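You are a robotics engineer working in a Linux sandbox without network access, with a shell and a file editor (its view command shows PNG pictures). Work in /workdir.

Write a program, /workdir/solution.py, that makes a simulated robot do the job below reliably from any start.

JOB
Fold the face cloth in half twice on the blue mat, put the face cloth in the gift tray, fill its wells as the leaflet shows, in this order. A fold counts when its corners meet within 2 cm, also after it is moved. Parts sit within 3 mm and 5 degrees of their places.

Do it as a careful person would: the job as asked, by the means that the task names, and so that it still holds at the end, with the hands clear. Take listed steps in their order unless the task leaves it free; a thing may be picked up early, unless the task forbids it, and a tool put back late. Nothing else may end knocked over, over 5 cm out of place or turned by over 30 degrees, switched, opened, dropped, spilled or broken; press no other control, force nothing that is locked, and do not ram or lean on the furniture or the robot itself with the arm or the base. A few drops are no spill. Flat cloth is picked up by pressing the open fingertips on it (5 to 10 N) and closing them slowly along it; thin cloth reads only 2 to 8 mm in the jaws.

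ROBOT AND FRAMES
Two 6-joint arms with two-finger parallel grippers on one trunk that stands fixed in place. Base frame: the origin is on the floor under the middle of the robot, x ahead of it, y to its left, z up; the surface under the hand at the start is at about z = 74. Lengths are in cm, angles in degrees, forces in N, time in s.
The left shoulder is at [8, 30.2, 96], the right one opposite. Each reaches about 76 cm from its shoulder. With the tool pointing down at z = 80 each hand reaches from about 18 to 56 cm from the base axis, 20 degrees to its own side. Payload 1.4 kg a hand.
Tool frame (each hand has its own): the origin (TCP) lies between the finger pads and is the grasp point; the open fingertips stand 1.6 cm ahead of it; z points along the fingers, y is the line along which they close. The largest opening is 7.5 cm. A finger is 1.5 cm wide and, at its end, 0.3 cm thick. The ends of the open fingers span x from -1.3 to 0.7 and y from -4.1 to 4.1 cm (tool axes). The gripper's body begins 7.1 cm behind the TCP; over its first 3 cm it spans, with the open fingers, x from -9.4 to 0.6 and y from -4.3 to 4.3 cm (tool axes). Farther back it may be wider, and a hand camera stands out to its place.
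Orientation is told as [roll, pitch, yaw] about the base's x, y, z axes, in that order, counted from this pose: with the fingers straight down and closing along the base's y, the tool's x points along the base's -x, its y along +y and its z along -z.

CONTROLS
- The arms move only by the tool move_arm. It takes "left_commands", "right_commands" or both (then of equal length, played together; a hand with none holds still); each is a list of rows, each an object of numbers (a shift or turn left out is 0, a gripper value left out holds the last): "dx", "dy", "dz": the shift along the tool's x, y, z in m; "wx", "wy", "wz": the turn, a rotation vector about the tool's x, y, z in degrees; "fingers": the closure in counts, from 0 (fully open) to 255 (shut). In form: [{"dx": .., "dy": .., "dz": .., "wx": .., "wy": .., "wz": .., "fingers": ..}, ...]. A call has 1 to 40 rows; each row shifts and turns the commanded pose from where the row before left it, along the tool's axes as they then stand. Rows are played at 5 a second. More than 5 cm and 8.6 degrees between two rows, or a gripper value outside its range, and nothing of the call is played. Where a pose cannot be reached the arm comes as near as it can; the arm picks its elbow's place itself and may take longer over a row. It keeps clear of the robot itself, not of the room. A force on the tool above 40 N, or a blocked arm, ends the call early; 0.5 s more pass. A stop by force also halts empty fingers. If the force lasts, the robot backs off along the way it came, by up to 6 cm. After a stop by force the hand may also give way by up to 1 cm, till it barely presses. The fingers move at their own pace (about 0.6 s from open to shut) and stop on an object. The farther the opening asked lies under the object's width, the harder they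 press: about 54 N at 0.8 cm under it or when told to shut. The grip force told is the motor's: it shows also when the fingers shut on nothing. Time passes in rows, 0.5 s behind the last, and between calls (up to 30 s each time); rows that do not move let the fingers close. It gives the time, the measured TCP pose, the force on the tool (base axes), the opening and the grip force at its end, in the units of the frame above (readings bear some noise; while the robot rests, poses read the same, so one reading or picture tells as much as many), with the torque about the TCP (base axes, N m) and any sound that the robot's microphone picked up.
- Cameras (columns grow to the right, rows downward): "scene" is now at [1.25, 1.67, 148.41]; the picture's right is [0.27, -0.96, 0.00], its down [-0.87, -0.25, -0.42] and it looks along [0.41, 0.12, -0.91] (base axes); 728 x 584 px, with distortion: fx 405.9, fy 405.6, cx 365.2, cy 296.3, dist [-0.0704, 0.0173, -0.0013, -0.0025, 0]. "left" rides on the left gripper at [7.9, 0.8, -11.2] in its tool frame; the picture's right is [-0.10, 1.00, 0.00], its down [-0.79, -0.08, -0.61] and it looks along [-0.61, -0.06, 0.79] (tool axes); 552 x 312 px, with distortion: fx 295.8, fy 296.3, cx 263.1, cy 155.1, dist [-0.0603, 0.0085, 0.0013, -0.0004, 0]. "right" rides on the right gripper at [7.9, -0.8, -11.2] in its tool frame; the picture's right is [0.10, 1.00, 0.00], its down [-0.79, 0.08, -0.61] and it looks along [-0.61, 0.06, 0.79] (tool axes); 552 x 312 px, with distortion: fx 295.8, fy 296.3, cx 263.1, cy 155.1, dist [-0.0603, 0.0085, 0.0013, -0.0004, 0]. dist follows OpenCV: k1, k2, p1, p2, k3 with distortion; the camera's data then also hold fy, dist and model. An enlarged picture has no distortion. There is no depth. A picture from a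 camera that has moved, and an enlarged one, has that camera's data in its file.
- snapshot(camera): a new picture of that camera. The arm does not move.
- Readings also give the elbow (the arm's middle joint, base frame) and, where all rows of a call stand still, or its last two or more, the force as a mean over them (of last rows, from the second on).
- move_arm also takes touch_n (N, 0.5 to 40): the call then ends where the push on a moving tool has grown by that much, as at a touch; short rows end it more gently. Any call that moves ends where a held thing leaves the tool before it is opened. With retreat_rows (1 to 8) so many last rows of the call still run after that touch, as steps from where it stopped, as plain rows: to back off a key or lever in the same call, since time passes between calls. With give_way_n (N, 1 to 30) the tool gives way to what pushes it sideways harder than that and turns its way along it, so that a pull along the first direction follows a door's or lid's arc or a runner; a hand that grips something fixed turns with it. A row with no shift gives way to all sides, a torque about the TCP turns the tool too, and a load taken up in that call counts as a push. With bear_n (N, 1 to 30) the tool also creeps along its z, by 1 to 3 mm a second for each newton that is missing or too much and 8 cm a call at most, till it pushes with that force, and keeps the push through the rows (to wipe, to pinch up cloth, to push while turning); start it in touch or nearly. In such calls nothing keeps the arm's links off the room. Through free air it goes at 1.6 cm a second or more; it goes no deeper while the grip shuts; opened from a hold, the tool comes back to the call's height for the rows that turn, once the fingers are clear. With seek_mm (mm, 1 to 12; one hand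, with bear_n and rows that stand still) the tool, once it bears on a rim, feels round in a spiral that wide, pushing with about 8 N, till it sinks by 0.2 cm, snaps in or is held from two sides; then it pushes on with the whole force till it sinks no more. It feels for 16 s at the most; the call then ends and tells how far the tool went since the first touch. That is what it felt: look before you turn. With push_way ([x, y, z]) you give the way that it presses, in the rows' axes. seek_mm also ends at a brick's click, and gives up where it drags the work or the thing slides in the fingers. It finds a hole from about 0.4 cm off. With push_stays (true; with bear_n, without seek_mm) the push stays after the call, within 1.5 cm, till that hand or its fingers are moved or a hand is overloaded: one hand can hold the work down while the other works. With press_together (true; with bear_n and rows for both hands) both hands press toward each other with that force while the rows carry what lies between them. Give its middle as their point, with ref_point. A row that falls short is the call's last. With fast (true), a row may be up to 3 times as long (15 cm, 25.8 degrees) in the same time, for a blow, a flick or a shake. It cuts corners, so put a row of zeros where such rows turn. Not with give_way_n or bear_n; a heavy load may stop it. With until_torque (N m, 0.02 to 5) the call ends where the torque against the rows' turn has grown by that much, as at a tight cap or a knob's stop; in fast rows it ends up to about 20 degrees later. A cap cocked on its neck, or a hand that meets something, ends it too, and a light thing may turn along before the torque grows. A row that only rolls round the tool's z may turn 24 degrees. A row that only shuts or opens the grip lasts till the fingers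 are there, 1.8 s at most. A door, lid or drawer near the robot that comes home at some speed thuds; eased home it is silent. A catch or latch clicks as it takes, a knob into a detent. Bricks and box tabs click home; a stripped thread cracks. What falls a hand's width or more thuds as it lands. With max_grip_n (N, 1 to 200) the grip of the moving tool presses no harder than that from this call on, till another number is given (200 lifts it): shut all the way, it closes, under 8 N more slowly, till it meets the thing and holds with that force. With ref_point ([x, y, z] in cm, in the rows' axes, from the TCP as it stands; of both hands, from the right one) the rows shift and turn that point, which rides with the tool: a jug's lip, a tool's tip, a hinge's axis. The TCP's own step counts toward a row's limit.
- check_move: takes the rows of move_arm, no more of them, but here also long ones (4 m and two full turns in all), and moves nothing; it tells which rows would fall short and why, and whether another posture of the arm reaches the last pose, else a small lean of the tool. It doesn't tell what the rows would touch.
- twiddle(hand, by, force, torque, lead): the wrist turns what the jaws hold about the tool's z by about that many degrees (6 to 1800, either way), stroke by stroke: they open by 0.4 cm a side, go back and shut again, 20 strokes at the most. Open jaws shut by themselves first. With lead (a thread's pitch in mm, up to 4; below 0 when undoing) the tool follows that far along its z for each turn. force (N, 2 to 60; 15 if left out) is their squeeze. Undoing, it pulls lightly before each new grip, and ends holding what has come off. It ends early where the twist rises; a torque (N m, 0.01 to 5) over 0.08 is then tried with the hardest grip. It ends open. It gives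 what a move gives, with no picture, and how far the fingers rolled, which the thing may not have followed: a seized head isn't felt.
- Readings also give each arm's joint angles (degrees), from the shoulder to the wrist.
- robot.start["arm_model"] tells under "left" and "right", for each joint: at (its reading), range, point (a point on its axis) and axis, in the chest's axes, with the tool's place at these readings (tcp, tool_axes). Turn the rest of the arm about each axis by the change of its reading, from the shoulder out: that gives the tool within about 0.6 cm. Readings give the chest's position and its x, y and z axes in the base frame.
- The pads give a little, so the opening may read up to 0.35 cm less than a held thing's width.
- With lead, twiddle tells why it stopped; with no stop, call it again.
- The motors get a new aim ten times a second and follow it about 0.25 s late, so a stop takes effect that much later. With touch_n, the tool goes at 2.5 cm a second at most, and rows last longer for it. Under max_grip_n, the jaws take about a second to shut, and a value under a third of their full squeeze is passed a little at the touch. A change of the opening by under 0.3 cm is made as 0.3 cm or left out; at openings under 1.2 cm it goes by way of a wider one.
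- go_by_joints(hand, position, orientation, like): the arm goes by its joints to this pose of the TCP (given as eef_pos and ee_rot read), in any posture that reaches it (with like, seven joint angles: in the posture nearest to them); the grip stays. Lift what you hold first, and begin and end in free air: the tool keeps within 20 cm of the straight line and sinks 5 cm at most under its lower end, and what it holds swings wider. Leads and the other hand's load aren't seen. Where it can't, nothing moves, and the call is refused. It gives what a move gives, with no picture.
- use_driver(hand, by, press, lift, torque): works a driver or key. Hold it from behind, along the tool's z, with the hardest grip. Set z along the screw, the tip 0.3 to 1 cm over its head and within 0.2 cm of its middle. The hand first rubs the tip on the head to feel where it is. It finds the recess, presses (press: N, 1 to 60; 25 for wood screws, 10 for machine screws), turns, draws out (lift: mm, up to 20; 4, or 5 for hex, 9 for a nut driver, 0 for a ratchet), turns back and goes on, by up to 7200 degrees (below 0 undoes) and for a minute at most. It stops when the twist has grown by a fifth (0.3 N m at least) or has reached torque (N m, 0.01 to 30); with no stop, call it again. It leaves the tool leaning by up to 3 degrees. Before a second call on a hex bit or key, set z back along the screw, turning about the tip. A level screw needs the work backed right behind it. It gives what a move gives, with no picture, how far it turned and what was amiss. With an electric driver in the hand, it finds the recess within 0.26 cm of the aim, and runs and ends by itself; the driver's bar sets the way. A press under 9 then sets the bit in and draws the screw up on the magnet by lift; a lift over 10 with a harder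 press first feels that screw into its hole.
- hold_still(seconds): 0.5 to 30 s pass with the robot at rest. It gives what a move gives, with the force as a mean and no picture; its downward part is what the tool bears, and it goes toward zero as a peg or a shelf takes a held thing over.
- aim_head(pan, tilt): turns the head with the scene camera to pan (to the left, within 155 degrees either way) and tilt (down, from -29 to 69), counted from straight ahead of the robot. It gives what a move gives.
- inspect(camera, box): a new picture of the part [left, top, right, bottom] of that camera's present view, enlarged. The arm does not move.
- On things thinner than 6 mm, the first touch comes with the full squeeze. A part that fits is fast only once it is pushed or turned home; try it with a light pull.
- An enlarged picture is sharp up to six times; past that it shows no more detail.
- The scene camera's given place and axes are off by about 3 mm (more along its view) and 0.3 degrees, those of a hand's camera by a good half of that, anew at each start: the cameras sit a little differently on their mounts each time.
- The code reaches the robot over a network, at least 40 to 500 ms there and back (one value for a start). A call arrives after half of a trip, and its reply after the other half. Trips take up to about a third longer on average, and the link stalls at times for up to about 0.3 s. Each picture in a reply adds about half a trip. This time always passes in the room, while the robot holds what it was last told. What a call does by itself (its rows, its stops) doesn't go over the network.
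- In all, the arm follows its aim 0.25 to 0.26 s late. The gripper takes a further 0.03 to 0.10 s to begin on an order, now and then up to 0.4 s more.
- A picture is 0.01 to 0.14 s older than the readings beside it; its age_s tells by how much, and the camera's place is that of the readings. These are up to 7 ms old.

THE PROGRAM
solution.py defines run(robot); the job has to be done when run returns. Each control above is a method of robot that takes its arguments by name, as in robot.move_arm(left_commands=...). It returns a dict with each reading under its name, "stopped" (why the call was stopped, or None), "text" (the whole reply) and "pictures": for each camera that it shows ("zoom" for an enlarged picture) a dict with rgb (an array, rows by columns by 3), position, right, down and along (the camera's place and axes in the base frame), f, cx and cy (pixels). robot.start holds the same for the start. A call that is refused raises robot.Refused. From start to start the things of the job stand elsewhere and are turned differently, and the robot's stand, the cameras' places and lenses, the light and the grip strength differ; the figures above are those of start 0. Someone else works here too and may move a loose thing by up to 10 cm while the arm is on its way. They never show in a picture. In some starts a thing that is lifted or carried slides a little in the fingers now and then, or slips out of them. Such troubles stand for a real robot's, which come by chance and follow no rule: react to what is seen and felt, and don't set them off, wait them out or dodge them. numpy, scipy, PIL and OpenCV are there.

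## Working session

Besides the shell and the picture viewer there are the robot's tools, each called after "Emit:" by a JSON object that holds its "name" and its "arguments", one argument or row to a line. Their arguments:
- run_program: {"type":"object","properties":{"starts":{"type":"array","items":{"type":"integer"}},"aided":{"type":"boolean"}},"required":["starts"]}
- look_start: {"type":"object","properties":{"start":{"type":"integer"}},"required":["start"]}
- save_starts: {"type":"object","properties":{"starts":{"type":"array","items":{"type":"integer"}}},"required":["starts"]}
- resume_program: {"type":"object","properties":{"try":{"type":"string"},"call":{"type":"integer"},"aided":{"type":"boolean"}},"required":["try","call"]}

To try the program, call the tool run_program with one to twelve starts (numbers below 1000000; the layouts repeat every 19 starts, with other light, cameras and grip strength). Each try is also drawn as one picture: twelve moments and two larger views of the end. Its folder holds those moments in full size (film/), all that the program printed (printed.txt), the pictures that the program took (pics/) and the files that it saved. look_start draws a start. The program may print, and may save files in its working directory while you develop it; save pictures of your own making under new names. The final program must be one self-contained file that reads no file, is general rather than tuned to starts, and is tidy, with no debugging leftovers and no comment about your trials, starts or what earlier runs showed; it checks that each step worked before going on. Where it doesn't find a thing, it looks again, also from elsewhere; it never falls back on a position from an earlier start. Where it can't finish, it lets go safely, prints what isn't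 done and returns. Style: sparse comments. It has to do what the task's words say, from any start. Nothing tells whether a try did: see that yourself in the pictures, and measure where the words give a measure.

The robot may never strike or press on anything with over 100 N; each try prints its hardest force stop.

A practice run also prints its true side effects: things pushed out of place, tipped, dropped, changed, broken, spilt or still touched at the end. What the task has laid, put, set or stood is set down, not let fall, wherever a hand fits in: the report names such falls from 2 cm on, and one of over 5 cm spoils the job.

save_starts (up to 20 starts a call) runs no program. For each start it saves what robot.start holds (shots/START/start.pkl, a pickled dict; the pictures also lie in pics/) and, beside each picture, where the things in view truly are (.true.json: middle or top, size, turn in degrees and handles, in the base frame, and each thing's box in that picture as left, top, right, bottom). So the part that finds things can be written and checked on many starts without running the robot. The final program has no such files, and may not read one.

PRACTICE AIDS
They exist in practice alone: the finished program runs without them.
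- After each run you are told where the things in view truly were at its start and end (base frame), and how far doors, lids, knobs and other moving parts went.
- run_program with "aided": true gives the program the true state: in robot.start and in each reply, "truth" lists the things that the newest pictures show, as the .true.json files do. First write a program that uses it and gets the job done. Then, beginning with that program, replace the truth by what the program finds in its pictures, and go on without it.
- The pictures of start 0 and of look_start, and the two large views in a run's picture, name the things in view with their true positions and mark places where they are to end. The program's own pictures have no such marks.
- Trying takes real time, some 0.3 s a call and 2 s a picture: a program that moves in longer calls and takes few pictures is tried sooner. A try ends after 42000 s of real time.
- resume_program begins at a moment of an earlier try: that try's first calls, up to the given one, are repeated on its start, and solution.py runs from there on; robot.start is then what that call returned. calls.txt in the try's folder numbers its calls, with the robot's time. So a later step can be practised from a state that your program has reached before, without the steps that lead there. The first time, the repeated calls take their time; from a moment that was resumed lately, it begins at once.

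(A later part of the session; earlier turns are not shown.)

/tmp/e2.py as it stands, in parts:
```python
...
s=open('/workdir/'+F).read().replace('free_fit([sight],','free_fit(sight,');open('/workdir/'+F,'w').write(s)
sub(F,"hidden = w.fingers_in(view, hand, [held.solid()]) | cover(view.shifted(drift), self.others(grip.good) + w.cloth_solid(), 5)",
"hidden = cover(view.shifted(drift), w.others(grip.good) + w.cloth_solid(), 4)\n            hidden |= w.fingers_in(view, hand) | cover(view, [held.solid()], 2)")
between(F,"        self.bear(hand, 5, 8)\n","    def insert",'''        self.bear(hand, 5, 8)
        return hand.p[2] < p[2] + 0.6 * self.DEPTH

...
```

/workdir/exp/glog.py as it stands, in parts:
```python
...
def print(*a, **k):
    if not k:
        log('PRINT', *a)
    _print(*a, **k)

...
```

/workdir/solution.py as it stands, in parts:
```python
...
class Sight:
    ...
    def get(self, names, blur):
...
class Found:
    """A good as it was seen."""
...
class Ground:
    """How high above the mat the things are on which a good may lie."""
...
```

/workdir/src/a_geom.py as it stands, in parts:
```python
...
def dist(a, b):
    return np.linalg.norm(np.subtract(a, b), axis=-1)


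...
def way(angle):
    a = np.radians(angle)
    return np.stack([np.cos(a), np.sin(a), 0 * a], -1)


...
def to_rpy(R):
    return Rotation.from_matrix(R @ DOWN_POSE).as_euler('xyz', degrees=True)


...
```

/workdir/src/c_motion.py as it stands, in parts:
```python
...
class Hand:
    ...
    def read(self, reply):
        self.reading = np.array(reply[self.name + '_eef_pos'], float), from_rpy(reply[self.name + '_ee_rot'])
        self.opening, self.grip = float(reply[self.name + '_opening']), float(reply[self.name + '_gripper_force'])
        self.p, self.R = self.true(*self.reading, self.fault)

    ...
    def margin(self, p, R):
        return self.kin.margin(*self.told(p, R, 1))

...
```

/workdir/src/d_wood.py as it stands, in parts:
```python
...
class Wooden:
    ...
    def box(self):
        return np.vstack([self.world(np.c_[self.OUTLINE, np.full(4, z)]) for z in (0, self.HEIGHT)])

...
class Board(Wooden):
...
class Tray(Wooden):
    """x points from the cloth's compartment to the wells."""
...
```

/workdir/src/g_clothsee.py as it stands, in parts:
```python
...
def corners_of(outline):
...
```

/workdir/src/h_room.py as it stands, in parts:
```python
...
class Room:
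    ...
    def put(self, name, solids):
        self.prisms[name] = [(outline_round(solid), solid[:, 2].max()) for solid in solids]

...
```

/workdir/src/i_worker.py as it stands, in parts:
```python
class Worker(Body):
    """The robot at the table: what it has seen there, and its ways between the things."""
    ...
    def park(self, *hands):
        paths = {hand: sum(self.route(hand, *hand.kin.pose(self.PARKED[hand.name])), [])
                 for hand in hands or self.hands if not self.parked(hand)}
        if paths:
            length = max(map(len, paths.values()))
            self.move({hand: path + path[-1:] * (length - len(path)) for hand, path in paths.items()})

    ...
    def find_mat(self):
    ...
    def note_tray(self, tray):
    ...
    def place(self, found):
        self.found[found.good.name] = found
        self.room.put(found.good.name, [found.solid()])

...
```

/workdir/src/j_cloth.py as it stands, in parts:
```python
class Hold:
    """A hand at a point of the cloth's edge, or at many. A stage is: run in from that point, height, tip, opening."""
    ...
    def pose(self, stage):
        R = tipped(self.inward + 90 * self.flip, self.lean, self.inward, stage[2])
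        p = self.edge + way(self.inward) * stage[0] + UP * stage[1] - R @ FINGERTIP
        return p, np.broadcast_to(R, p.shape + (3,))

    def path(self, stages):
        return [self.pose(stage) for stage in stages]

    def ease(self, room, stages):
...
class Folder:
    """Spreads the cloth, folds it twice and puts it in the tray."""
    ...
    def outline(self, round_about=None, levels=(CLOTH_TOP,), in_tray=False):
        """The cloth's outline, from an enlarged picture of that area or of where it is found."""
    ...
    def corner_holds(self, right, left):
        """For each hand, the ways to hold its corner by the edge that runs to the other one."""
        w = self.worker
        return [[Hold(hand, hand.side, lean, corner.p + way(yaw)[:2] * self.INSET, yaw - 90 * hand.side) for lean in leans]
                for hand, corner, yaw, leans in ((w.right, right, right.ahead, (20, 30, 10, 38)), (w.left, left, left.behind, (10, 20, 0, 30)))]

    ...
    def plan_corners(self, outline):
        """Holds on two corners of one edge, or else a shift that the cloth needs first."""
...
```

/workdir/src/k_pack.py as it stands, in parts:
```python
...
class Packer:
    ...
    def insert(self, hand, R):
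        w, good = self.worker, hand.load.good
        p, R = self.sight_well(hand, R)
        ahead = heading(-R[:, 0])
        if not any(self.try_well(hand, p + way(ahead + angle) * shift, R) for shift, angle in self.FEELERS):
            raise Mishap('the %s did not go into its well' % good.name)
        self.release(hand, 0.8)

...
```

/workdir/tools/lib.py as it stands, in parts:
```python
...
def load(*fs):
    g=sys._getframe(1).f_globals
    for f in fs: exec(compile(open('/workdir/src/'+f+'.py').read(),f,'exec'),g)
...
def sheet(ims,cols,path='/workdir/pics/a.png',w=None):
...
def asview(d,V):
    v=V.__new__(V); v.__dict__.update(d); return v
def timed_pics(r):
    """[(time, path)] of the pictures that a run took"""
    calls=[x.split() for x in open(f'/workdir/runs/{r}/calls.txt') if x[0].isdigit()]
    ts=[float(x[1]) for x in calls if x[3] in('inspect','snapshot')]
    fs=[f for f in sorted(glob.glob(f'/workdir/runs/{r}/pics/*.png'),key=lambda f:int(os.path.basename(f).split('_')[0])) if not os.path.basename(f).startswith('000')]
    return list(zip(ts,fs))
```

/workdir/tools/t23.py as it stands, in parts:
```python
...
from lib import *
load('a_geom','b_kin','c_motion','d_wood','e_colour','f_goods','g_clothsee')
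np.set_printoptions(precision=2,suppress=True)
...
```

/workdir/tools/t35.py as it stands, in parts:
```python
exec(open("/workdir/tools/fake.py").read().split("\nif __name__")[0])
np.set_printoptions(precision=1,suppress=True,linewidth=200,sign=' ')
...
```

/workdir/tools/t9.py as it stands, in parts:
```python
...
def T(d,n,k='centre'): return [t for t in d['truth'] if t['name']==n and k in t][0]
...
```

View /workdir/pics/a.png

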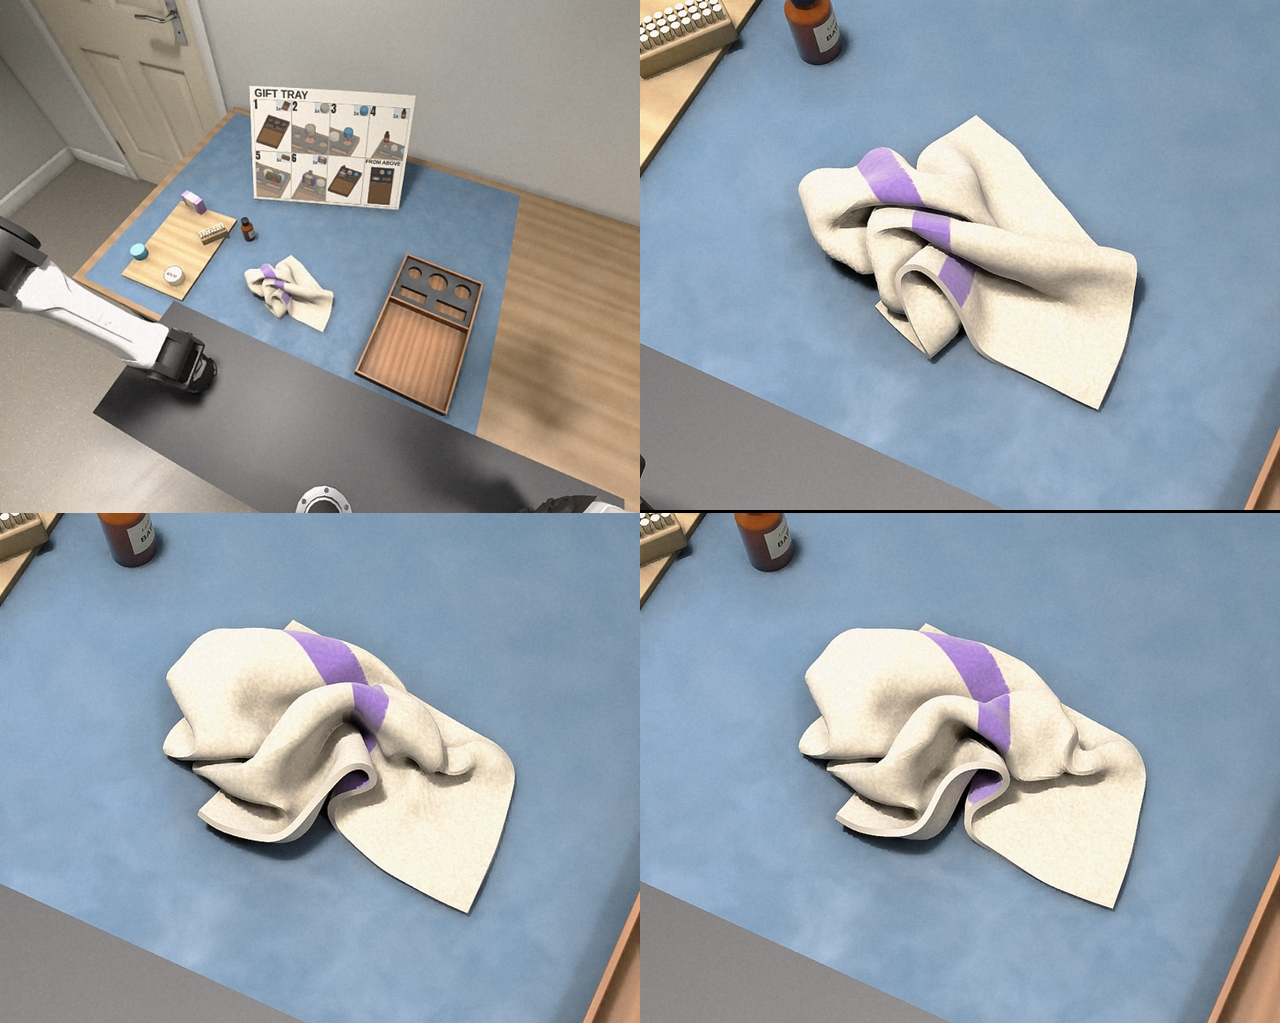

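```bash
cd /workdir; cat tools/t38.py; cat tools/t9.py | head -30; python3 - <<'E'
import pickle
d=pickle.load(open('/workdir/data/survey15.pkl','rb'));print(d.keys()); print([t for t in d['truth']][:3] if isinstance(d['truth'],list) else list(d['truth']))
E
cat src/b_kin.py; ls data
```

```text
import sys,time; sys.path.insert(0,'tools')
exec(open('/workdir/tools/t9.py').read().split("if __name__")[0])
G=make_goods()
for n in eval(sys.argv[1]):
    d=pickle.load(open(f'data/survey{n}.pkl','rb')); v=asview(d['scene'],View);z=asview(d['goods'],View)
    mat=mat_colour(v,cover(v,[np.c_[rectangle((18,35),(42,20)),np.full(4,74)]]))
    bd=Board(d['wood'][1]);off=bd.pose[:2]-T(d,'goods board')['centre'][:2];t0=time.time();gr=Ground(bd,Tray(d['wood'][0]),False)
    S=Sight(z,mat,at(bd.pose,74));o=[]
    for g in G:
        f=seek_good(S,g,gr,rectangle((23,29),(35,53)));t=T(d,NAMES[g.name])
        S2=Sight(z,mat,at(bd.pose,74),cover(z,[f.solid()],6));f2=seek_good(S2,g,gr,rectangle((23,45),(35,40)))
        o.append('%s e%.0f t%d/%d %.2f(%.2f)'%(g.name[:2],10*dist(f.p-at(off,0),t['centre']),tilt_of(f.R),t['tilt'],f.score,f2.score if f2 else 0))
    print(n,' | '.join(o),'%.0fs'%(time.time()-t0))
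import sys,time; sys.path.insert(0,'tools')
from lib import *
load('a_geom','d_wood','e_colour','f_goods'); np.set_printoptions(precision=1,suppress=True,linewidth=200)
def T(d,n,k='centre'): return [t for t in d['truth'] if t['name']==n and k in t][0]
NAMES=dict(tin='balm tin',fizzer='bath fizzer',bottle='bath oil bottle',brush='nail brush',soap='lilac soap')
def draw(im,v,f,col=(255,0,0)):
    g=f.good;eye=(v.pos-f.p)@f.R;a,b=(((eye-g.points)*n).sum(-1)>0 for n in(g.one,g.other));vis=np.where(g.smooth,a^b,a|b)
    for q in v.project(g.points[vis]@f.R.T+f.p): cv2.circle(im,tuple(np.round(q*8).astype(int)),10,col,-1,cv2.LINE_AA,3)
    for c,w in g.paints.items():
        if c=='tips':
            for q in v.project(g.spots[w]@f.R.T+f.p): cv2.circle(im,tuple(np.round(q*8).astype(int)),12,(0,160,0),-1,cv2.LINE_AA,3)
if __name__=='__main__':
  G=make_goods();ims=[]
  for n in eval(sys.argv[1]):
    d=pickle.load(open(f'data/survey{n}.pkl','rb')); v=asview(d['scene'],View);z=asview(d['goods'],View)
    mat=mat_colour(v,cover(v,[np.c_[rectangle((18,35),(42,20)),np.full(4,74)]]))
    bd=Board(d['wood'][1]);off=bd.pose[:2]-T(d,'goods board')['centre'][:2]
    S=Sight(z,mat,at(bd.pose,74));t0=time.time();o=[]
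    for g in G:
        F=seek_good(S,g,bd,lambda p:(p[:,0]>12)&(p[:,0]<58)&(p[:,1]<82)&(p[:,1]>24));f=F[0];t=T(d,NAMES[g.name])
        other=max([x.score for x in F if dist(x.p,f.p)>2 or x.rest is not f.rest]+[0])
        s1=f.score
        if NAMES[g.name] in d:
            zz=asview(d[NAMES[g.name]],View);S2=Sight(zz,mat,f.p)
            f=settle_fit([S2],g,f.rest,f.x,bd,(.2,.2,3,6,6),(.15,.1,.08,.06,.04,.04,.04))
            im=zz.rgb.copy();draw(im,zz,f);h,w=im.shape[:2];r=int(min(h,w)*.34);ims.append(im[h//2-r:h//2+r,w//2-r:w//2+r])
        o.append('%s %s t%d/%d %.2f(%.2f)>%.2f'%(g.name[:2],str((f.p-t['centre']-at(off,0))*10).replace('.',',')[1:-1].replace('  ',' '),np.degrees(np.arccos(min(1,f.R[2,2]))),t['tilt'],s1,other,f.score))
    print(n,' | '.join(o),'%.0fs'%(time.time()-t0))
  sheet(ims[:20],5,w=290)
dict_keys(['truth', 'scene', 'goods', 'face cloth', 'gift tray', 'bath oil bottle', 'balm tin', 'bath fizzer', 'lilac soap', 'nail brush', 'fix', 'wood'])
[{'name': 'face cloth', 'centre': [32.1, 27.2, 76.2], 'corners': [[26.6, 14.2, 74.3], [35.3, 15.5, 76.8], [42.4, 30.4, 74.4], [32.0, 37.5, 76.4]], 'top_z': 80.0, 'own_corners': [[36.8, 32.5, 74.6], [27.0, 29.7, 74.3], [26.6, 14.2, 74.3], [42.4, 30.4, 74.4]], 'lies_open': 0.33}, {'name': 'blue mat', 'top': [52.2, 27.0, 74.0], 'size': [100.0, 75.5], 'yaw': 90.0}, {'name': 'gift tray', 'top': [30.3, -6.2, 74.5], 'size': [18.8, 18.8], 'yaw': 88.0}]


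class Kinematics:
    """Closed-form joint angles of one arm, with the link sizes taken from the robot's arm model."""

    def __init__(self, model, chest):
        pts = np.array(model['point'], float) + chest
        axes = np.array(model['axis'], float)
        q = np.array(model['at'], float)
        tcp = np.array(model['tcp'], float) + chest
        tool = np.array(model['tool_axes'], float).T
        self.limits = np.array(model['range'], float)[[0, 1, 3, 4, 5, 6]]
        self.sign = np.sign(axes[0][2])
        self.base = at(pts[0], pts[1][2])
        self.offset = dist(pts[1], self.base)
        self.upper, self.fore = dist(pts[1], pts[3]), dist(pts[3], pts[4])
        fore = pts[4] - pts[3]
        self.crook = q[1] + q[3] - np.degrees(np.arctan2(fore @ way(self.sign * q[0]), fore[2]))
        wrist = pts[5] + axes[5] * ((pts[6] - pts[5]) @ axes[5])
        self.link = dist(wrist, pts[4])
        self.wrist = tool.T @ (wrist - tcp)

    def chain(self, p, R):
        """Each joint's angle, point and axis, for one pose of the tool or many."""
        def ray(angle):
            return out * np.sin(angle)[..., None] + UP * np.cos(angle)[..., None]
        wrist, z = p + R @ self.wrist, R[..., 2]
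        az = heading(wrist - self.base)
        out, side = way(az), way(az + 90)
        pitch = np.arctan2(dot(z, out), z[..., 2]) % (2 * np.pi)
        shoulder, knuckle = self.base + self.offset * out, wrist - self.link * ray(pitch)
        span = knuckle - shoulder
        bend = np.arccos(np.clip((dot(span, span) - self.upper ** 2 - self.fore ** 2) / (2 * self.upper * self.fore), -1, 1))
        lift = np.arctan2(dot(span, out), span[..., 2]) - np.arctan2(np.sin(bend), self.upper / self.fore + np.cos(bend))
        across = unit(side - z * dot(side, z)[..., None])
        roll = np.arctan2(dot(np.cross(across, R[..., 1]), z), dot(across, R[..., 1]))
        angles = np.degrees(np.stack([self.sign * np.radians(az), lift, bend, pitch - lift - bend,
                                      -self.sign * np.arcsin(np.clip(dot(z, side), -1, 1)), self.sign * roll], -1))
        points = [self.base, shoulder, shoulder + self.upper * ray(lift), knuckle, wrist, wrist]
        return angles + [0, 0, self.crook, -self.crook, 90, 0], points, [UP, side, side, side, np.cross(across, z), z]

    def margin(self, p, R):
        """How far, in degrees, the nearest joint is from its end; below zero when out of reach."""
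        q, points, _ = self.chain(p, R)
        room = np.minimum(q - self.limits[:, 0], self.limits[:, 1] - q).min(-1)
        return np.minimum(room, 6.0 * (self.upper + self.fore - 0.6 - dist(points[1], points[3])))

    def within_reach(self, p, R):
        """The nearest pose that leaves the joints a little room."""
        x = np.zeros(6)
        for _ in range(6):
            tries = x + 0.05 * np.eye(7)[:, 1:]
            room = self.margin(p + tries[:, :3], from_rotvec(4 * tries[:, 3:]) @ R)
            if room[0] > 1.5:
                break
            slope = (room[1:] - room[0]) / 0.05
            x += slope * (1.6 - room[0]) / (slope @ slope + 1)
        return p + x[:3], from_rotvec(4 * x[3:]) @ R

    def polar(self, p, R):
        az = heading(p - self.base)
        z = turn(UP, -az) @ R[:, 2]
        swing = unit(np.cross(-UP, z)) * np.degrees(np.arccos(np.clip(-z[2], -1, 1)))
        twist = heading(from_rotvec(-swing) @ turn(UP, -az) @ -R[:, 0])
        return np.array([az, dist(p[:2], self.base[:2]), p[2], twist, *swing[:2]])

    def pose(self, polar):
        az, r, z, twist = np.moveaxis(np.asarray(polar, float)[..., :4], -1, 0)
        swing = from_rotvec(at(np.asarray(polar)[..., 4:], 0))
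        return at(self.base + way(az) * r[..., None], z), turn(UP, az) @ swing @ turn(UP, twist) @ DOWN_POSE

    def arc(self, start, goal, count):
        """Poses on a swing round the arm's base, on which no joint passes its end."""
        return self.pose(np.linspace(self.polar(*start), self.polar(*goal), count + 1)[1:])


def grip_axes(yaw, lean=0.0, tip=0.0):
    """Fingers down, turned by yaw; lean swings them along the pads, tip across them."""
    return turn(UP, yaw) @ turn([0, -1, 0], lean) @ turn([1, 0, 0], tip) @ DOWN_POSE


def tipped(yaw, lean, toward, tip):
    """As grip_axes, with the fingers swung by tip toward that heading."""
    return turn(way(toward - 90), tip) @ grip_axes(yaw, lean)
cal21.pkl
cal27.pkl
cal29.pkl
cal31.pkl
cal37.pkl
cal45.pkl
calfit.pkl
found0.pkl
found1.pkl
found10.pkl
found11.pkl
found12.pkl
found13.pkl
found14.pkl
found15.pkl
found16.pkl
found17.pkl
found18.pkl
found2.pkl
found3.pkl
found4.pkl
found5.pkl
found6.pkl
found7.pkl
found8.pkl
found9.pkl
r022
r023
r025
r026_57
r026_58
r026_59
r026_60
r026_61
r026_62
r027_63
r027_64
r027_65
r027_66
r027_67
r027_68
r028_69
r028_70
r028_71
r028_72
r028_73
r028_74
r028_75
r028_76
r028_77
r028_78
r028_79
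r028_80
steps1.pkl
steps3.pkl
survey0.pkl
survey1.pkl
survey10.pkl
survey11.pkl
survey12.pkl
survey13.pkl
survey14.pkl
survey15.pkl
survey16.pkl
survey17.pkl
survey18.pkl
survey2.pkl
survey3.pkl
survey4.pkl
survey5.pkl
survey6.pkl
survey7.pkl
survey8.pkl
survey9.pkl
```

```bash
cd /workdir; cat > tools/fake.py <<'E'
"""Offline stand-in: a Worker filled from a saved survey, with no robot behind it."""
import sys; sys.path.insert(0,'/workdir/tools')
exec(open('/workdir/tools/t9.py').read().split("if __name__")[0])
load('b_kin','c_motion','g_clothsee','h_room','i_worker','j_cloth','k_pack')
class Robot:
    class Refused(Exception): pass
    def __init__(s,n): s.start=pickle.load(open(f'/workdir/shots/{n}/start.pkl','rb'));s.rows=0;s.calls=0
    def aim_head(s,**k): pass
    def move_arm(s,left_commands=None,right_commands=None,**k):
        s.calls+=1;s.rows+=len(left_commands or right_commands);out={'stopped':None}
        for r in (left_commands or [])+(right_commands or []):
            assert np.linalg.norm([r.get(k,0) for k in('dx','dy','dz')])<.05 and np.linalg.norm([r.get(k,0) for k in('wx','wy','wz')])<8.6,r
        for h in s.w.hands: out.update({h.name+'_eef_pos':h.order[0],h.name+'_ee_rot':to_rpy(h.order[1]),h.name+'_gripper_force':20,h.name+'_opening':max(h.width,.4)})
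        return out
def worker(n):
    d=pickle.load(open(f'/workdir/data/survey{n}.pkl','rb'));r=Robot(n);w=r.w=Worker(r);w.d=d
    w.snap=lambda h=None:asview(d['scene'],View);w.park();w.find_mat()
    w.note_tray(Tray(d['wood'][0]));w.board=Board(d['wood'][1]);w.room.put('board',[w.board.box()]);w.ground=Ground(w.board,w.tray,False)
    F=pickle.load(open('/workdir/data/found%d.pkl'%n,'rb'))
    for g in w.goods: w.place(Found(g,*F[g.name][:3]))
    w.zoom=lambda *a:asview(d['face cloth'],View)
    return w
E
cat > tools/t41.py <<'E'
exec(open('/workdir/tools/fake.py').read())
ims=[]
for n in eval(sys.argv[1]):
    w=worker(n);f=Folder(w);o=f.outline();c=np.array(T(w.d,'face cloth')['own_corners'])
    holds,shift,near=f.plan_corners(o)
    cs=[k for k in corners_of(o) if k.flaw<2.6]
    pair=[min(cs,key=lambda k:dist(k.p,c[i,:2])) for i in (2,3)]
    ways=f.corner_holds(*pair)
    print(n,'2',c[2],'3',c[3],'flaws',[round(k.flaw,1) for k in cs],'ease',[np.array([h.ease(w.room,f.CORNER.stages)[0] for h in s]) for s in ways],'OK' if holds else 'TUG %s %s'%(shift,near))
    if not holds or '-a' in sys.argv:
        im=np.full((520,520,3),255,np.uint8);P=lambda p:np.round(np.c_[(62-np.reshape(p,(-1,np.shape(p)[-1]))[:,1])*6,(75-np.reshape(p,(-1,np.shape(p)[-1]))[:,0])*6]).astype(np.int32)
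        for name,pr in w.room.prisms.items():
            for ol,top in pr: cv2.polylines(im,[P(ol)],True,(120,80,0),1)
        cv2.polylines(im,[P(o)],True,(200,0,200),2)
        for i in range(4): cv2.putText(im,str(i),tuple(P(c[i])[0]),0,.5,(0,0,0))
        for y in range(-20,61,10): cv2.putText(im,str(y),tuple(P([4,y])[0]),0,.4,(0,0,0))
        for x in range(20,61,10): cv2.putText(im,str(x),tuple(P([x,61])[0]),0,.4,(0,0,0))
        cv2.putText(im,'L%d'%n,(10,20),0,.7,(0,0,0));ims.append(im[40:460])
sheet(ims,3)
E
python3 tools/t41.py 'range(19)'
```

```text
0 2 [44.8 13.  74.3] 3 [54.4 34.1 74.4] flaws [np.float64(0.7), np.float64(0.8), np.float64(1.7), np.float64(1.8)] ease [array([-3.2, -0.7, -7.2,  1.8]), array([1.8, 1.8, 1.8, 0.5])] OK
1 2 [34.   3.3 74.3] 3 [42.2 24.9 74.4] flaws [np.float64(0.8), np.float64(0.8), np.float64(1.8)] ease [array([1.8, 1.8, 1.8, 0.7]), array([1.8, 1.8, 1.8, 1.8])] OK
2 2 [38.3 12.5 74.8] 3 [45.4 33.9 74.4] flaws [np.float64(0.7), np.float64(1.5), np.float64(2.0)] ease [array([-0.6, -0.7, -2.3, -0.7]), array([1.8, 1.8, 1.8, 1.8])] TUG [-4.  6.  0.] [38.1 12.2]
3 2 [34.2  3.9 74.3] 3 [48.1 21.7 74.5] flaws [np.float64(0.7), np.float64(1.0), np.float64(2.1)] ease [array([1.8, 1.8, 1.8, 1.6]), array([1.8, 1.8, 1.8, 1.8])] OK
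4 2 [36.  -6.7 74.3] 3 [49.2 13.2 74.4] flaws [np.float64(1.0), np.float64(1.1), np.float64(2.0), np.float64(2.2)] ease [array([-0.3, -0.3, -0.2, -0.3]), array([1.8, 1.8, 1.8, 1.8])] TUG [0. 4. 0.] [36.1 -7. ]
5 2 [31.8  3.  76.2] 3 [44.2 21.4 74.4] flaws [np.float64(1.0), np.float64(1.4), np.float64(1.8)] ease [array([-0.6, -0.7, -0.5, -0.7]), array([1.8, 1.8, 1.8, 1.8])] TUG [0. 4. 0.] [31.1  2.4]
6 2 [41.7 -0.3 74.3] 3 [46.5 21.3 74.5] flaws [np.float64(0.9), np.float64(0.9)] ease [array([1.8, 1.8, 1.8, 0.1]), array([1.8, 1.8, 1.8, 1.8])] OK
7 2 [39.6 -3.3 74.3] 3 [41.7 18.8 74.4] flaws [np.float64(1.1), np.float64(1.2), np.float64(2.4)] ease [array([0.9, 0.5, 1.3, 0.2]), array([1.8, 1.8, 1.8, 1.8])] OK
8 2 [31.7 -4.2 74.3] 3 [43.5 15.4 74.4] flaws [np.float64(1.0), np.float64(1.1), np.float64(2.3)] ease [array([ 1.8,  0.5,  1.8, -0.4]), array([ 1.5, -0.4,  1.8, -1.9])] OK
9 2 [39.5  8.5 74.3] 3 [47.5 30.5 74.4] flaws [np.float64(0.9), np.float64(1.1), np.float64(1.6), np.float64(2.0)] ease [array([ 0.7,  0.3, -0.3,  0. ]), array([1.8, 1.8, 1.8, 1.8])] OK
10 2 [36.1 14.2 74.3] 3 [51.7 30.  74.4] flaws [np.float64(0.7), np.float64(1.2), np.float64(2.1)] ease [array([-1.6,  0.7, -2.1,  0.6]), array([ 0.5, -0.2,  1.2, -1.2])] OK
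11 2 [42.8  5.7 74.3] 3 [44.3 28.2 74.5] flaws [np.float64(1.1), np.float64(1.3), np.float64(2.5)] ease [array([ 1.8,  1.8, -0.2,  1.8]), array([1.3, 1. , 1.7, 0.5])] OK
12 2 [44.3 16.9 74.3] 3 [46.4 39.  74.5] flaws [np.float64(1.3), np.float64(1.3)] ease [array([-5.1, -0.7, -9.5,  0.1]), array([1.8, 1.8, 1.8, 1.4])] TUG [-6.  0.  0.] [44.3 16.8]
13 2 [35.4 -9.6 77.2] 3 [47.4  8.6 74.4] flaws [np.float64(0.9), np.float64(1.5), np.float64(2.0), np.float64(2.3), np.float64(2.4)] ease [array([-0.6, -0.7, -0.5, -0.7]), array([1.8, 1.8, 1.8, 1.8])] TUG [0. 4. 0.] [35.1 -9.5]
14 2 [37.4  1.2 74.3] 3 [50.3 19.6 74.4] flaws [np.float64(0.8), np.float64(0.9), np.float64(2.0), np.float64(2.2)] ease [array([1.8, 1.8, 1.8, 1.8]), array([1.8, 1.8, 1.8, 1.8])] OK
15 2 [26.6 14.2 74.3] 3 [42.4 30.4 74.4] flaws [np.float64(0.7), np.float64(0.8), np.float64(2.1)] ease [array([-3.2, -4.7, -1.3, -5.7]), array([ 1.5, -0.5,  1.8, -0.2])] TUG [ 4. -6.  0.] [26.3 14.9]
16 2 [36.5  4.6 74.3] 3 [41.8 26.3 74.4] flaws [np.float64(1.2), np.float64(1.6)] ease [array([1.8, 1.8, 1.8, 1.1]), array([1.5, 1.1, 1.8, 0.4])] OK
17 2 [37.8 16.3 74.3] 3 [45.7 37.4 74.4] flaws [np.float64(0.8), np.float64(0.8), np.float64(2.2)] ease [array([-1. ,  1.4, -5. ,  1.7]), array([1.8, 1.8, 1.8, 0.8])] OK
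18 2 [45.6 -1.2 74.3] 3 [49.3 20.3 74.4] flaws [np.float64(0.8), np.float64(1.4), np.float64(2.3)] ease [array([1.2, 0.7, 1.7, 0.4]), array([1.8, 1.8, 1.8, 1.3])] OK
```

View /workdir/pics/a.png

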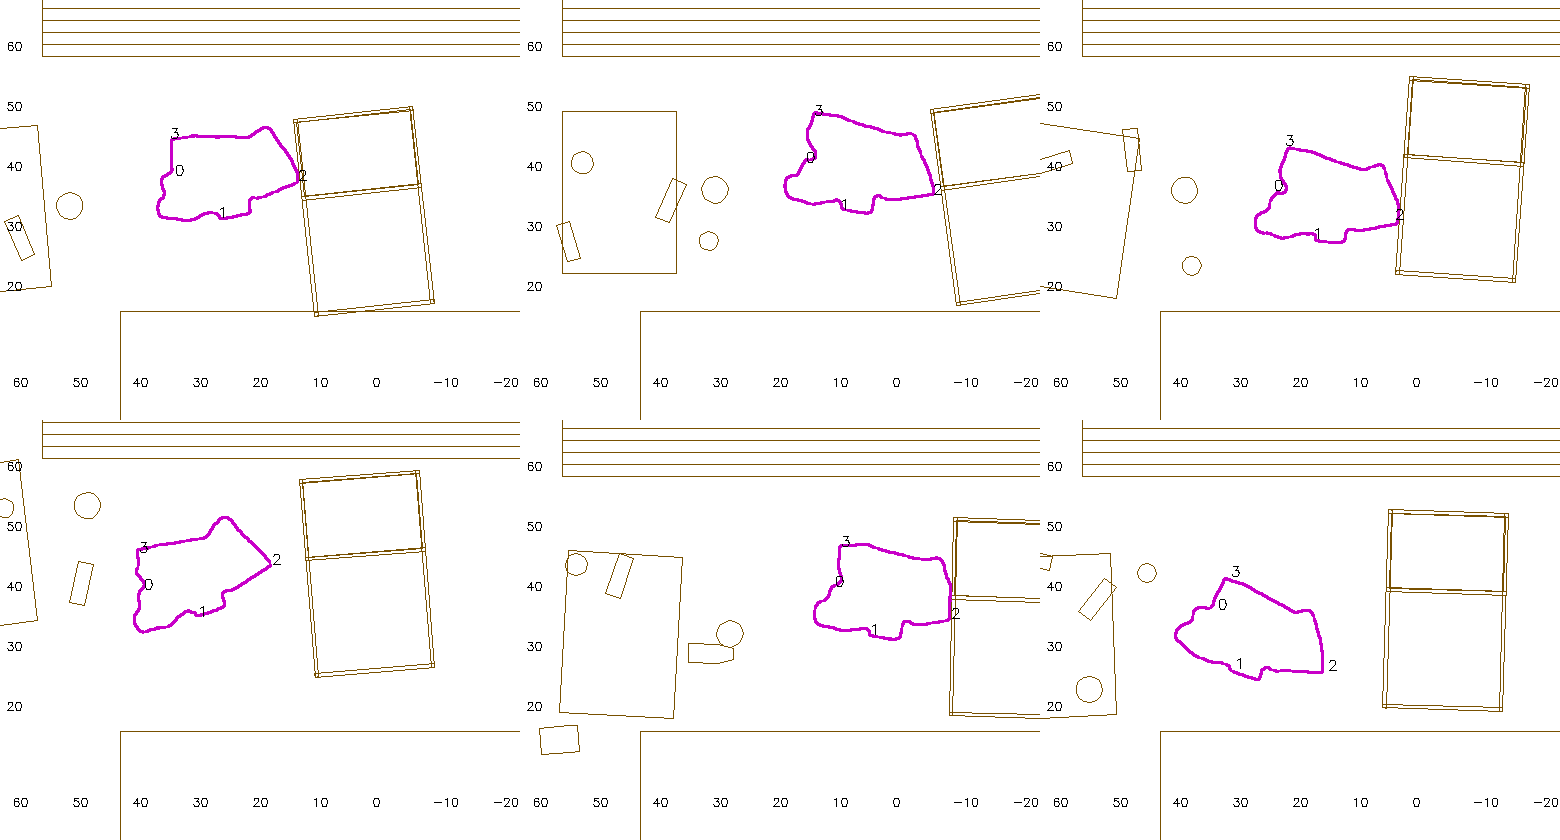

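```bash
cd /workdir; cat > tools/t42.py <<'E'
exec(open('/workdir/tools/fake.py').read())
for n in eval(sys.argv[1]):
    w=worker(n);f=Folder(w);o=f.outline();c=np.array(T(w.d,'face cloth')['own_corners'])
    cs=[k for k in corners_of(o) if k.flaw<2.6]
    k=min(cs,key=lambda k:dist(k.p,c[2,:2]));print(n,k.p,'ahead %.0f behind %.0f'%(k.ahead,k.behind))
    for flip in (-1,1):
      for dev in (-30,-15,0,15,30,45):
        hs=[Hold(w.right,flip,lean,k.p+way(k.ahead)[:2]*2,k.ahead+90+dev) for lean in (-20,-10,0,10,20,30,38)]
        e=np.array([h.ease(w.room,f.CORNER.stages)[0] for h in hs])
        m=np.array([min(w.right.margin(*h.pose(s)) for s in f.CORNER.stages)/6 for h in hs])
        if e.max()>-1: print('  ',flip,dev,e,m)
E
python3 tools/t42.py '(15,12,0,10)'; grep -l "> tug" data/r02[678]*/log.txt | while read f; do echo $f $(head -1 $f) $(grep -c "> tug" $f); done
```

```text
15 [26.3 14.9] ahead 2 behind 88
   -1 -30 [-1.6 -1.1 -0.8 -0.8 -1.2 -2.6 -0.2] [-1.6 -1.1 -0.8 -0.8 -1.1 -1.7 -2.3]
   -1 -15 [-2.7 -1.  -1.8 -0.8 -2.6 -4.1 -5. ] [-4.6 -3.1 -1.8 -0.7  0.1  0.8  1. ]
   -1 0 [-5.3 -2.9 -0.5 -1.3 -3.2 -4.7 -5.7] [-7.  -4.7 -2.5 -0.4  1.6  3.3  4.6]
   -1 30 [-9.  -5.4 -1.6 -0.3 -1.9 -3.2 -4. ] [-10.   -6.6  -3.    0.7   4.4   8.   10.8]
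   -1 45 [-9.9 -5.9 -1.8 -0.2 -0.1 -1.2 -1.8] [-10.5  -6.8  -2.8   1.4   5.6   9.9  12. ]
   1 -30 [-0.3 -1.6 -1.1 -0.9 -0.9 -1.2 -1.7] [-2.3 -1.6 -1.1 -0.9 -0.9 -1.2 -1.7]
   1 -15 [-2.8 -0.1  0.  -0.8 -2.  -1.3 -2.7] [ 0.9  0.6  0.  -0.8 -2.  -3.4 -4.7]
   1 0 [-3.4 -0.5  0.8 -0.6 -0.8 -3.3 -5.4] [ 1.7  1.3  0.8 -0.6 -2.8 -5.1 -7.1]
12 [44.3 16.8] ahead 41 behind 123
   -1 -30 [-20.4 -17.  -13.6 -10.1  -6.7  -3.4  -0.9] [-21.6 -18.4 -15.1 -11.7  -8.4  -5.1  -2.6]
   -1 -15 [-21.7 -17.9 -13.9  -9.8  -5.8  -1.8  -0. ] [-22.5 -18.9 -15.  -11.1  -7.   -3.1  -0. ]
   -1 0 [-22.2 -18.2 -13.9  -9.5  -5.1  -0.7   0.1] [-22.7 -18.8 -14.6 -10.3  -5.9  -1.5   1.8]
   -1 15 [-22.1 -18.  -13.7  -9.2  -4.7  -0.3   0.4] [-22.2 -18.2 -14.   -9.5  -5.   -0.5   2.9]
   -1 30 [-21.2 -17.3 -13.2  -9.   -4.7  -0.5   1.5] [-21.2 -17.3 -13.2  -9.   -4.7  -0.5   2.6]
   -1 45 [-19.7 -16.2 -12.5  -8.7  -5.   -1.4   0.1] [-19.7 -16.2 -12.5  -8.7  -5.   -1.4   1.4]
0 [44.7 13.3] ahead 21 behind 107
   -1 -15 [-17.6 -14.3 -10.9  -7.5  -4.2  -1.   -0.4] [-18.8 -15.7 -12.5  -9.2  -5.9  -2.8  -0.4]
   -1 0 [-18.9 -15.2 -11.3  -7.2  -3.2  -0.7   1.8] [-19.8 -16.2 -12.4  -8.5  -4.6  -0.7   2.3]
   -1 15 [-19.6 -15.6 -11.3  -6.9  -2.5   0.9   1.8] [-20.1 -16.2 -12.1  -7.8  -3.4   0.9   4.3]
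   -1 30 [-19.5 -15.4 -11.1  -6.6  -2.1   1.8   0.1] [-19.6 -15.7 -11.4  -7.   -2.5   2.    5.4]
   -1 45 [-18.7 -14.8 -10.6  -6.4  -2.    1.8   0.1] [-18.7 -14.8 -10.6  -6.4  -2.    2.2   5.4]
10 [35.4 14.1] ahead -0 behind 83
   -1 -15 [-7.8 -5.8 -4.  -2.3 -0.8 -1.9 -1.1] [-9.6 -7.8 -6.  -4.5 -3.1 -1.9 -1.1]
   -1 0 [-10.3  -7.5  -4.8  -2.1  -1.6   0.7   0.6] [-11.8  -9.2  -6.6  -4.1  -1.6   0.7   2.4]
   -1 15 [-12.2  -8.8  -5.3  -1.9  -0.2   0.3   0.1] [-13.4 -10.2  -6.9  -3.5  -0.2   3.1   5.6]
   -1 30 [-13.4  -9.6  -5.6  -1.6   0.7   0.3  -0. ] [-14.3 -10.6  -6.8  -2.9   1.2   5.1   8.2]
   -1 45 [-14.   -9.9  -5.7  -1.3   0.8   0.3  -0. ] [-14.4 -10.6  -6.4  -2.1   2.3   6.7  10.1]
   1 0 [  0.3  -0.1  -0.5  -2.4  -5.1  -7.9 -10.3] [  0.3  -0.1  -1.9  -4.3  -6.9  -9.7 -11.9]
data/r026_59/log.txt 0/ 0 layout 2 3
data/r026_61/log.txt 0/ 0 layout 4 1
data/r026_62/log.txt 0/ 0 layout 5 1
data/r028_69/log.txt 0/ 0 layout 12 1
data/r028_70/log.txt 0/ 0 layout 13 1
data/r028_72/log.txt 0/ 0 layout 15 20
data/r028_78/log.txt 0/ 0 layout 2 3
data/r028_80/log.txt 0/ 0 layout 4 1
```

```bash
cd /workdir; grep -n "> laid_corners" -A32 data/r028_80/log.txt | cut -c1-250 | head -50; python3 - <<'E'
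import sys; sys.path.insert(0,'tools')
from lib import *
t=[(a,f) for a,f in timed_pics('028_start80') if a>75]
print([(a,os.path.basename(f)) for a,f in t][:24])
E
```

```text
69: 153/ 812 > laid_corners
70- 153/ 816 < laid_corners [[29.8 -3.5] [23.9 23.8]]
71- 158/ 865    15r  r[32.  -1.7 78.3] e[-2  5  4] Fz1 o0.35 l[25.8 21.2 78. ] e[ 1 -4  0] Fz0 o0.26 [[23.8,23.2,74.3],[32.5,-2.7,74.3],[33.4,-3.1,77.4],[26.5,21.5,78.3]] o0.48 t78.3
72- 159/ 875    1r  r[32.1 -2.  78.1] e[0 3 2] Fz2 o0.35 l[25.7 21.2 78.1] e[ 0 -3  1] Fz-1 o0.26 [[23.8,23.2,74.3],[32.5,-2.7,74.3],[33.4,-3.3,77.2],[26.4,21.5,78.4]] o0.48 t78.4
73- 160/ 884    1r  r[32.2 -2.1 78. ] e[0 1 0] Fz1 o0.35 l[25.8 21.3 78. ] e[ 1 -3  0] Fz1 o0.26 [[23.8,23.2,74.3],[32.5,-2.7,74.3],[33.4,-3.4,77.1],[26.4,21.5,78.3]] o0.48 t78.3
74- 160/ 884 > corner_leads
75- 160/ 888 < corner_leads [0.9 0.7]
76- 162/ 905    1r  r[31.8 -2.2 77.8] e[ 1  0 -1] Fz-2 o0.35 l[24.8 20.9 78.1] e[ 2 -4  1] Fz-0 o0.26 [[23.8,23.3,74.3],[32.5,-2.7,74.3],[33.1,-3.5,76.9],[25.4,21.2,78.4]] o0.47 t78.4
77- 163/ 915    1r  r[31.7 -2.2 77.9] e[0 0 0] Fz-1 o0.35 l[24.7 21.1 78.1] e[ 1 -2  0] Fz1 o0.26 [[23.8,23.3,74.3],[32.5,-2.7,74.3],[33.0,-3.5,77.0],[25.3,21.3,78.3]] o0.47 t78.3
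78- 164/ 926    1r  r[31.8 -2.2 77.9] e[0 1 0] Fz-2 o0.35 l[24.6 21.2 78. ] e[ 1 -1  0] Fz-1 o0.26 [[23.8,23.3,74.3],[32.5,-2.7,74.3],[33.0,-3.4,77.0],[25.3,21.4,78.3]] o0.47 t78.3
79- 164/ 926 > corner_leads
80- 164/ 931 < corner_leads [ 0.4 -0.5]
81- 166/ 947    1r  r[31.8 -2.1 78. ] e[0 1 1] Fz-0 o0.35 l[24.3 21.1 78. ] e[ 0 -2  0] Fz1 o0.26 [[23.7,23.3,74.3],[32.5,-2.7,74.3],[33.1,-3.4,77.1],[25.0,21.3,78.3]] o0.47 t78.3
82- 167/ 957    1r  r[31.7 -2.1 78. ] e[0 1 0] Fz-1 o0.35 l[24.4 21.2 78.1] e[1 0 1] Fz-1 o0.26 [[23.6,23.3,74.3],[32.4,-2.7,74.3],[33.0,-3.3,77.1],[25.0,21.5,78.3]] o0.47 t78.3
83- 168/ 970    1r  r[31.4 -2.2 77.3] e[0 1 3] Fz1 o0.35 l[23.9 21.1 77.2] e[0 0 1] Fz1 o0.26 [[23.5,23.4,74.3],[32.4,-2.7,74.2],[32.7,-3.4,76.4],[24.6,21.3,77.5]] o0.48 t77.5
84- 169/ 982    1r  r[31.5 -2.7 77.1] e[ 2 -3  1] Fz1 o3.04 l[23.5 22.2 77.2] e[-4 11  1] Fz2 o2.94 [[23.5,23.1,74.3],[32.0,-3.1,74.2],[31.1,-4.5,77.0],[23.7,21.9,75.8]] o0.49 t77.2
85- 171/ 994    6r  r[28.4 -3.8 84.4] e[ 0 -6 -2] Fz-1 o3.04 l[20.7 21.1 84.6] e[-3  9 -1] Fz-2 o2.94 [[23.5,22.8,74.3],[31.7,-3.5,74.3],[30.5,-4.9,76.9],[23.5,21.4,75.1]] o0.49 t77.1
86- 177/1008    27r  r[ 25.7 -43.8  98.1] e[1 0 1] Fz0 o3.04 l[-0.7 62.3 99.2] e[2 0 2] Fz-2 o2.94 [[23.5,22.8,74.3],[31.7,-3.5,74.3],[30.5,-4.9,76.9],[23.5,21.4,75.1]] o0.49 t77.1
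87- 177/1010 == fold_once [[23.5,22.8,74.3],[31.7,-3.5,74.3],[30.5,-4.9,76.9],[23.5,21.4,75.1]] o0.49 t77.1 1 2-1(-1.5 -1.1) 3-0(-0.3 -1.4) max 1.8
88- 177/1012     wood Tray [ 34.3 -17.4   7.8] 0.97
89- 177/1015     wood Board [ 35.5  45.6 -90. ] 0.86
90- 177/1018 > quad
91- 177/1026 ## mishap the folded cloth does not lie square
92- 177/1026 > back_off
93- 177/1029     wood Tray [ 34.3 -17.4   7.8] 0.97
94- 177/1031     wood Board [ 35.5  45.6 -90. ] 0.86
95- 177/1035 > quad
96- 177/1043 ## mishap the folded cloth does not lie square
97- 177/1043 > back_off
98- 177/1046     wood Tray [ 34.3 -17.4   7.8] 0.98
99- 177/1049     wood Board [ 35.5  45.6 -90. ] 0.86
100- 177/1052 > quad
101- 177/1060 ## mishap the folded cloth does not lie square
[(87.0, '050_scene.png'), (88.0, '051_zoom.png'), (110.0, '058_scene.png'), (110.9, '059_zoom.png'), (111.3, '060_scene.png'), (112.4, '061_zoom.png'), (146.9, '082_zoom.png'), (147.4, '083_scene.png'), (148.4, '084_zoom.png'), (153.7, '086_zoom.png'), (160.4, '091_zoom.png'), (164.1, '095_zoom.png'), (177.3, '104_scene.png'), (177.7, '105_zoom.png'), (178.2, '106_zoom.png'), (178.7, '107_zoom.png'), (180.1, '108_scene.png'), (181.0, '109_zoom.png'), (182.0, '110_zoom.png'), (182.5, '111_zoom.png'), (182.9, '112_zoom.png'), (184.4, '113_scene.png'), (185.3, '114_zoom.png'), (186.3, '115_zoom.png')]
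```

```bash
cd /workdir; python3 - <<'E'
import sys; sys.path.insert(0,'tools')
from lib import *
r='runs/028_start80/pics/'
sheet([Image.open(r+f) for f in ('059_zoom.png','084_zoom.png','086_zoom.png','091_zoom.png','104_scene.png','109_zoom.png')],3,w=500)
E
sed -n 52,69p data/r028_80/log.txt | cut -c1-230
```

```text
 128/ 557    1r  r[32.9  1.1 77.2] e[ 0  2 -5] Fz-1 o0.38 [[40.8,17.4,74.3],[32.7,12.0,74.3],[33.0,-0.1,76.1],[51.3,13.7,74.6]] o0.38 t79.7
 128/ 557 > pinch
 129/ 567    1r  l[49.1 12.9 77.4] e[ 1 -1  5] Fz2 o4.06 [[40.8,17.4,74.3],[32.7,12.0,74.3],[33.0,-0.1,76.1],[51.3,13.7,74.6]] o0.38 t79.7
 130/ 576    1r  l[48.8 13.  76.7] e[-2  0 -3] Fz-1 o4.06 [[40.8,17.4,74.3],[32.7,12.0,74.3],[33.0,-0.1,76.1],[51.3,13.7,74.6]] o0.38 t79.7
 131/ 585    1r  l[49.1 13.  76.9] e[ 1  0 -1] Fz-2 o4.06 [[40.8,17.4,74.3],[32.7,12.0,74.3],[32.9,-0.1,76.1],[51.3,13.7,74.6]] o0.38 t79.7
 133/ 607    7r bear_n  l[49.2 13.  76.3] e[0 0 0] Fz1 o4.06 [[40.8,17.4,74.3],[32.7,12.0,74.3],[32.9,-0.1,76.1],[51.3,13.7,74.6]] o0.38 t79.7
 135/ 629    7r bear_n  l[49.2 13.  75.2] e[0 0 0] Fz8 o4.06 [[40.8,17.4,74.3],[32.7,12.0,74.3],[32.9,-0.1,76.1],[51.2,13.6,74.8]] o0.38 t79.7
 138/ 664    10r max_grip_n bear_n  l[48.  13.6 75.2] e[0 0 0] Fz11 o0.35 [[40.8,17.3,74.3],[32.7,12.0,74.3],[32.9,-0.1,76.1],[49.2,13.8,75.6]] o0.35 t79.8
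 139/ 677    1r  l[47.6 13.8 75.9] e[-5  2 -7] Fz-1 o0.35 [[40.7,17.4,74.3],[32.7,12.0,74.3],[32.9,-0.1,76.1],[48.6,14.1,76.2]] o0.35 t79.7
 140/ 691    3r  r[32.8  1.4 81.5] e[ 0  1 -6] Fz-2 o0.38 l[47.  14.1 81.5] e[-4  3 -7] Fz-1 o0.35 [[40.8,17.4,74.3],[32.7,12.0,74.3],[32.8,0.4,80.4],[48.0,14.3,81.7]] o0.34 t81.7
 141/ 700    1r  r[32.8  1.3 82.1] e[0 1 0] Fz-2 o0.38 l[47.2 13.8 82.1] e[-1  1  0] Fz-2 o0.35 [[40.8,17.5,74.4],[32.7,12.0,74.3],[32.8,0.3,81.0],[48.3,14.2,82.4]] o0.34 t82.4
 147/ 750    22r  r[ 26.7  -2.5 103.8] e[0 3 1] Fz-1 o0.35 l[ 24.1  21.2 103.9] e[ 0 -4  1] Fz-2 o0.26 [[28.2,24.1,77.5],[28.6,-2.8,77.0],[27.9,-3.9,102.9],[24.4,21.4,104.2]] o0.13 t104.2
 147/ 750 > tray_moved
 147/ 754     wood Tray [ 34.3 -17.5   7.7] 0.19
 147/ 769     wood Tray [ 34.3 -17.5   7.6] 0.19
 147/ 769 < tray_moved False
 153/ 812    20r  r[45.9 -0.5 85.5] e[-2  3  3] Fz1 o0.35 l[43.5 23.3 85.3] e[ 0 -4  0] Fz0 o0.26 [[24.4,23.4,74.3],[32.5,-2.7,74.3],[46.9,-2.0,84.5],[44.2,23.5,85.8]] o0.70 t85.8
 153/ 812 > laid_corners
```

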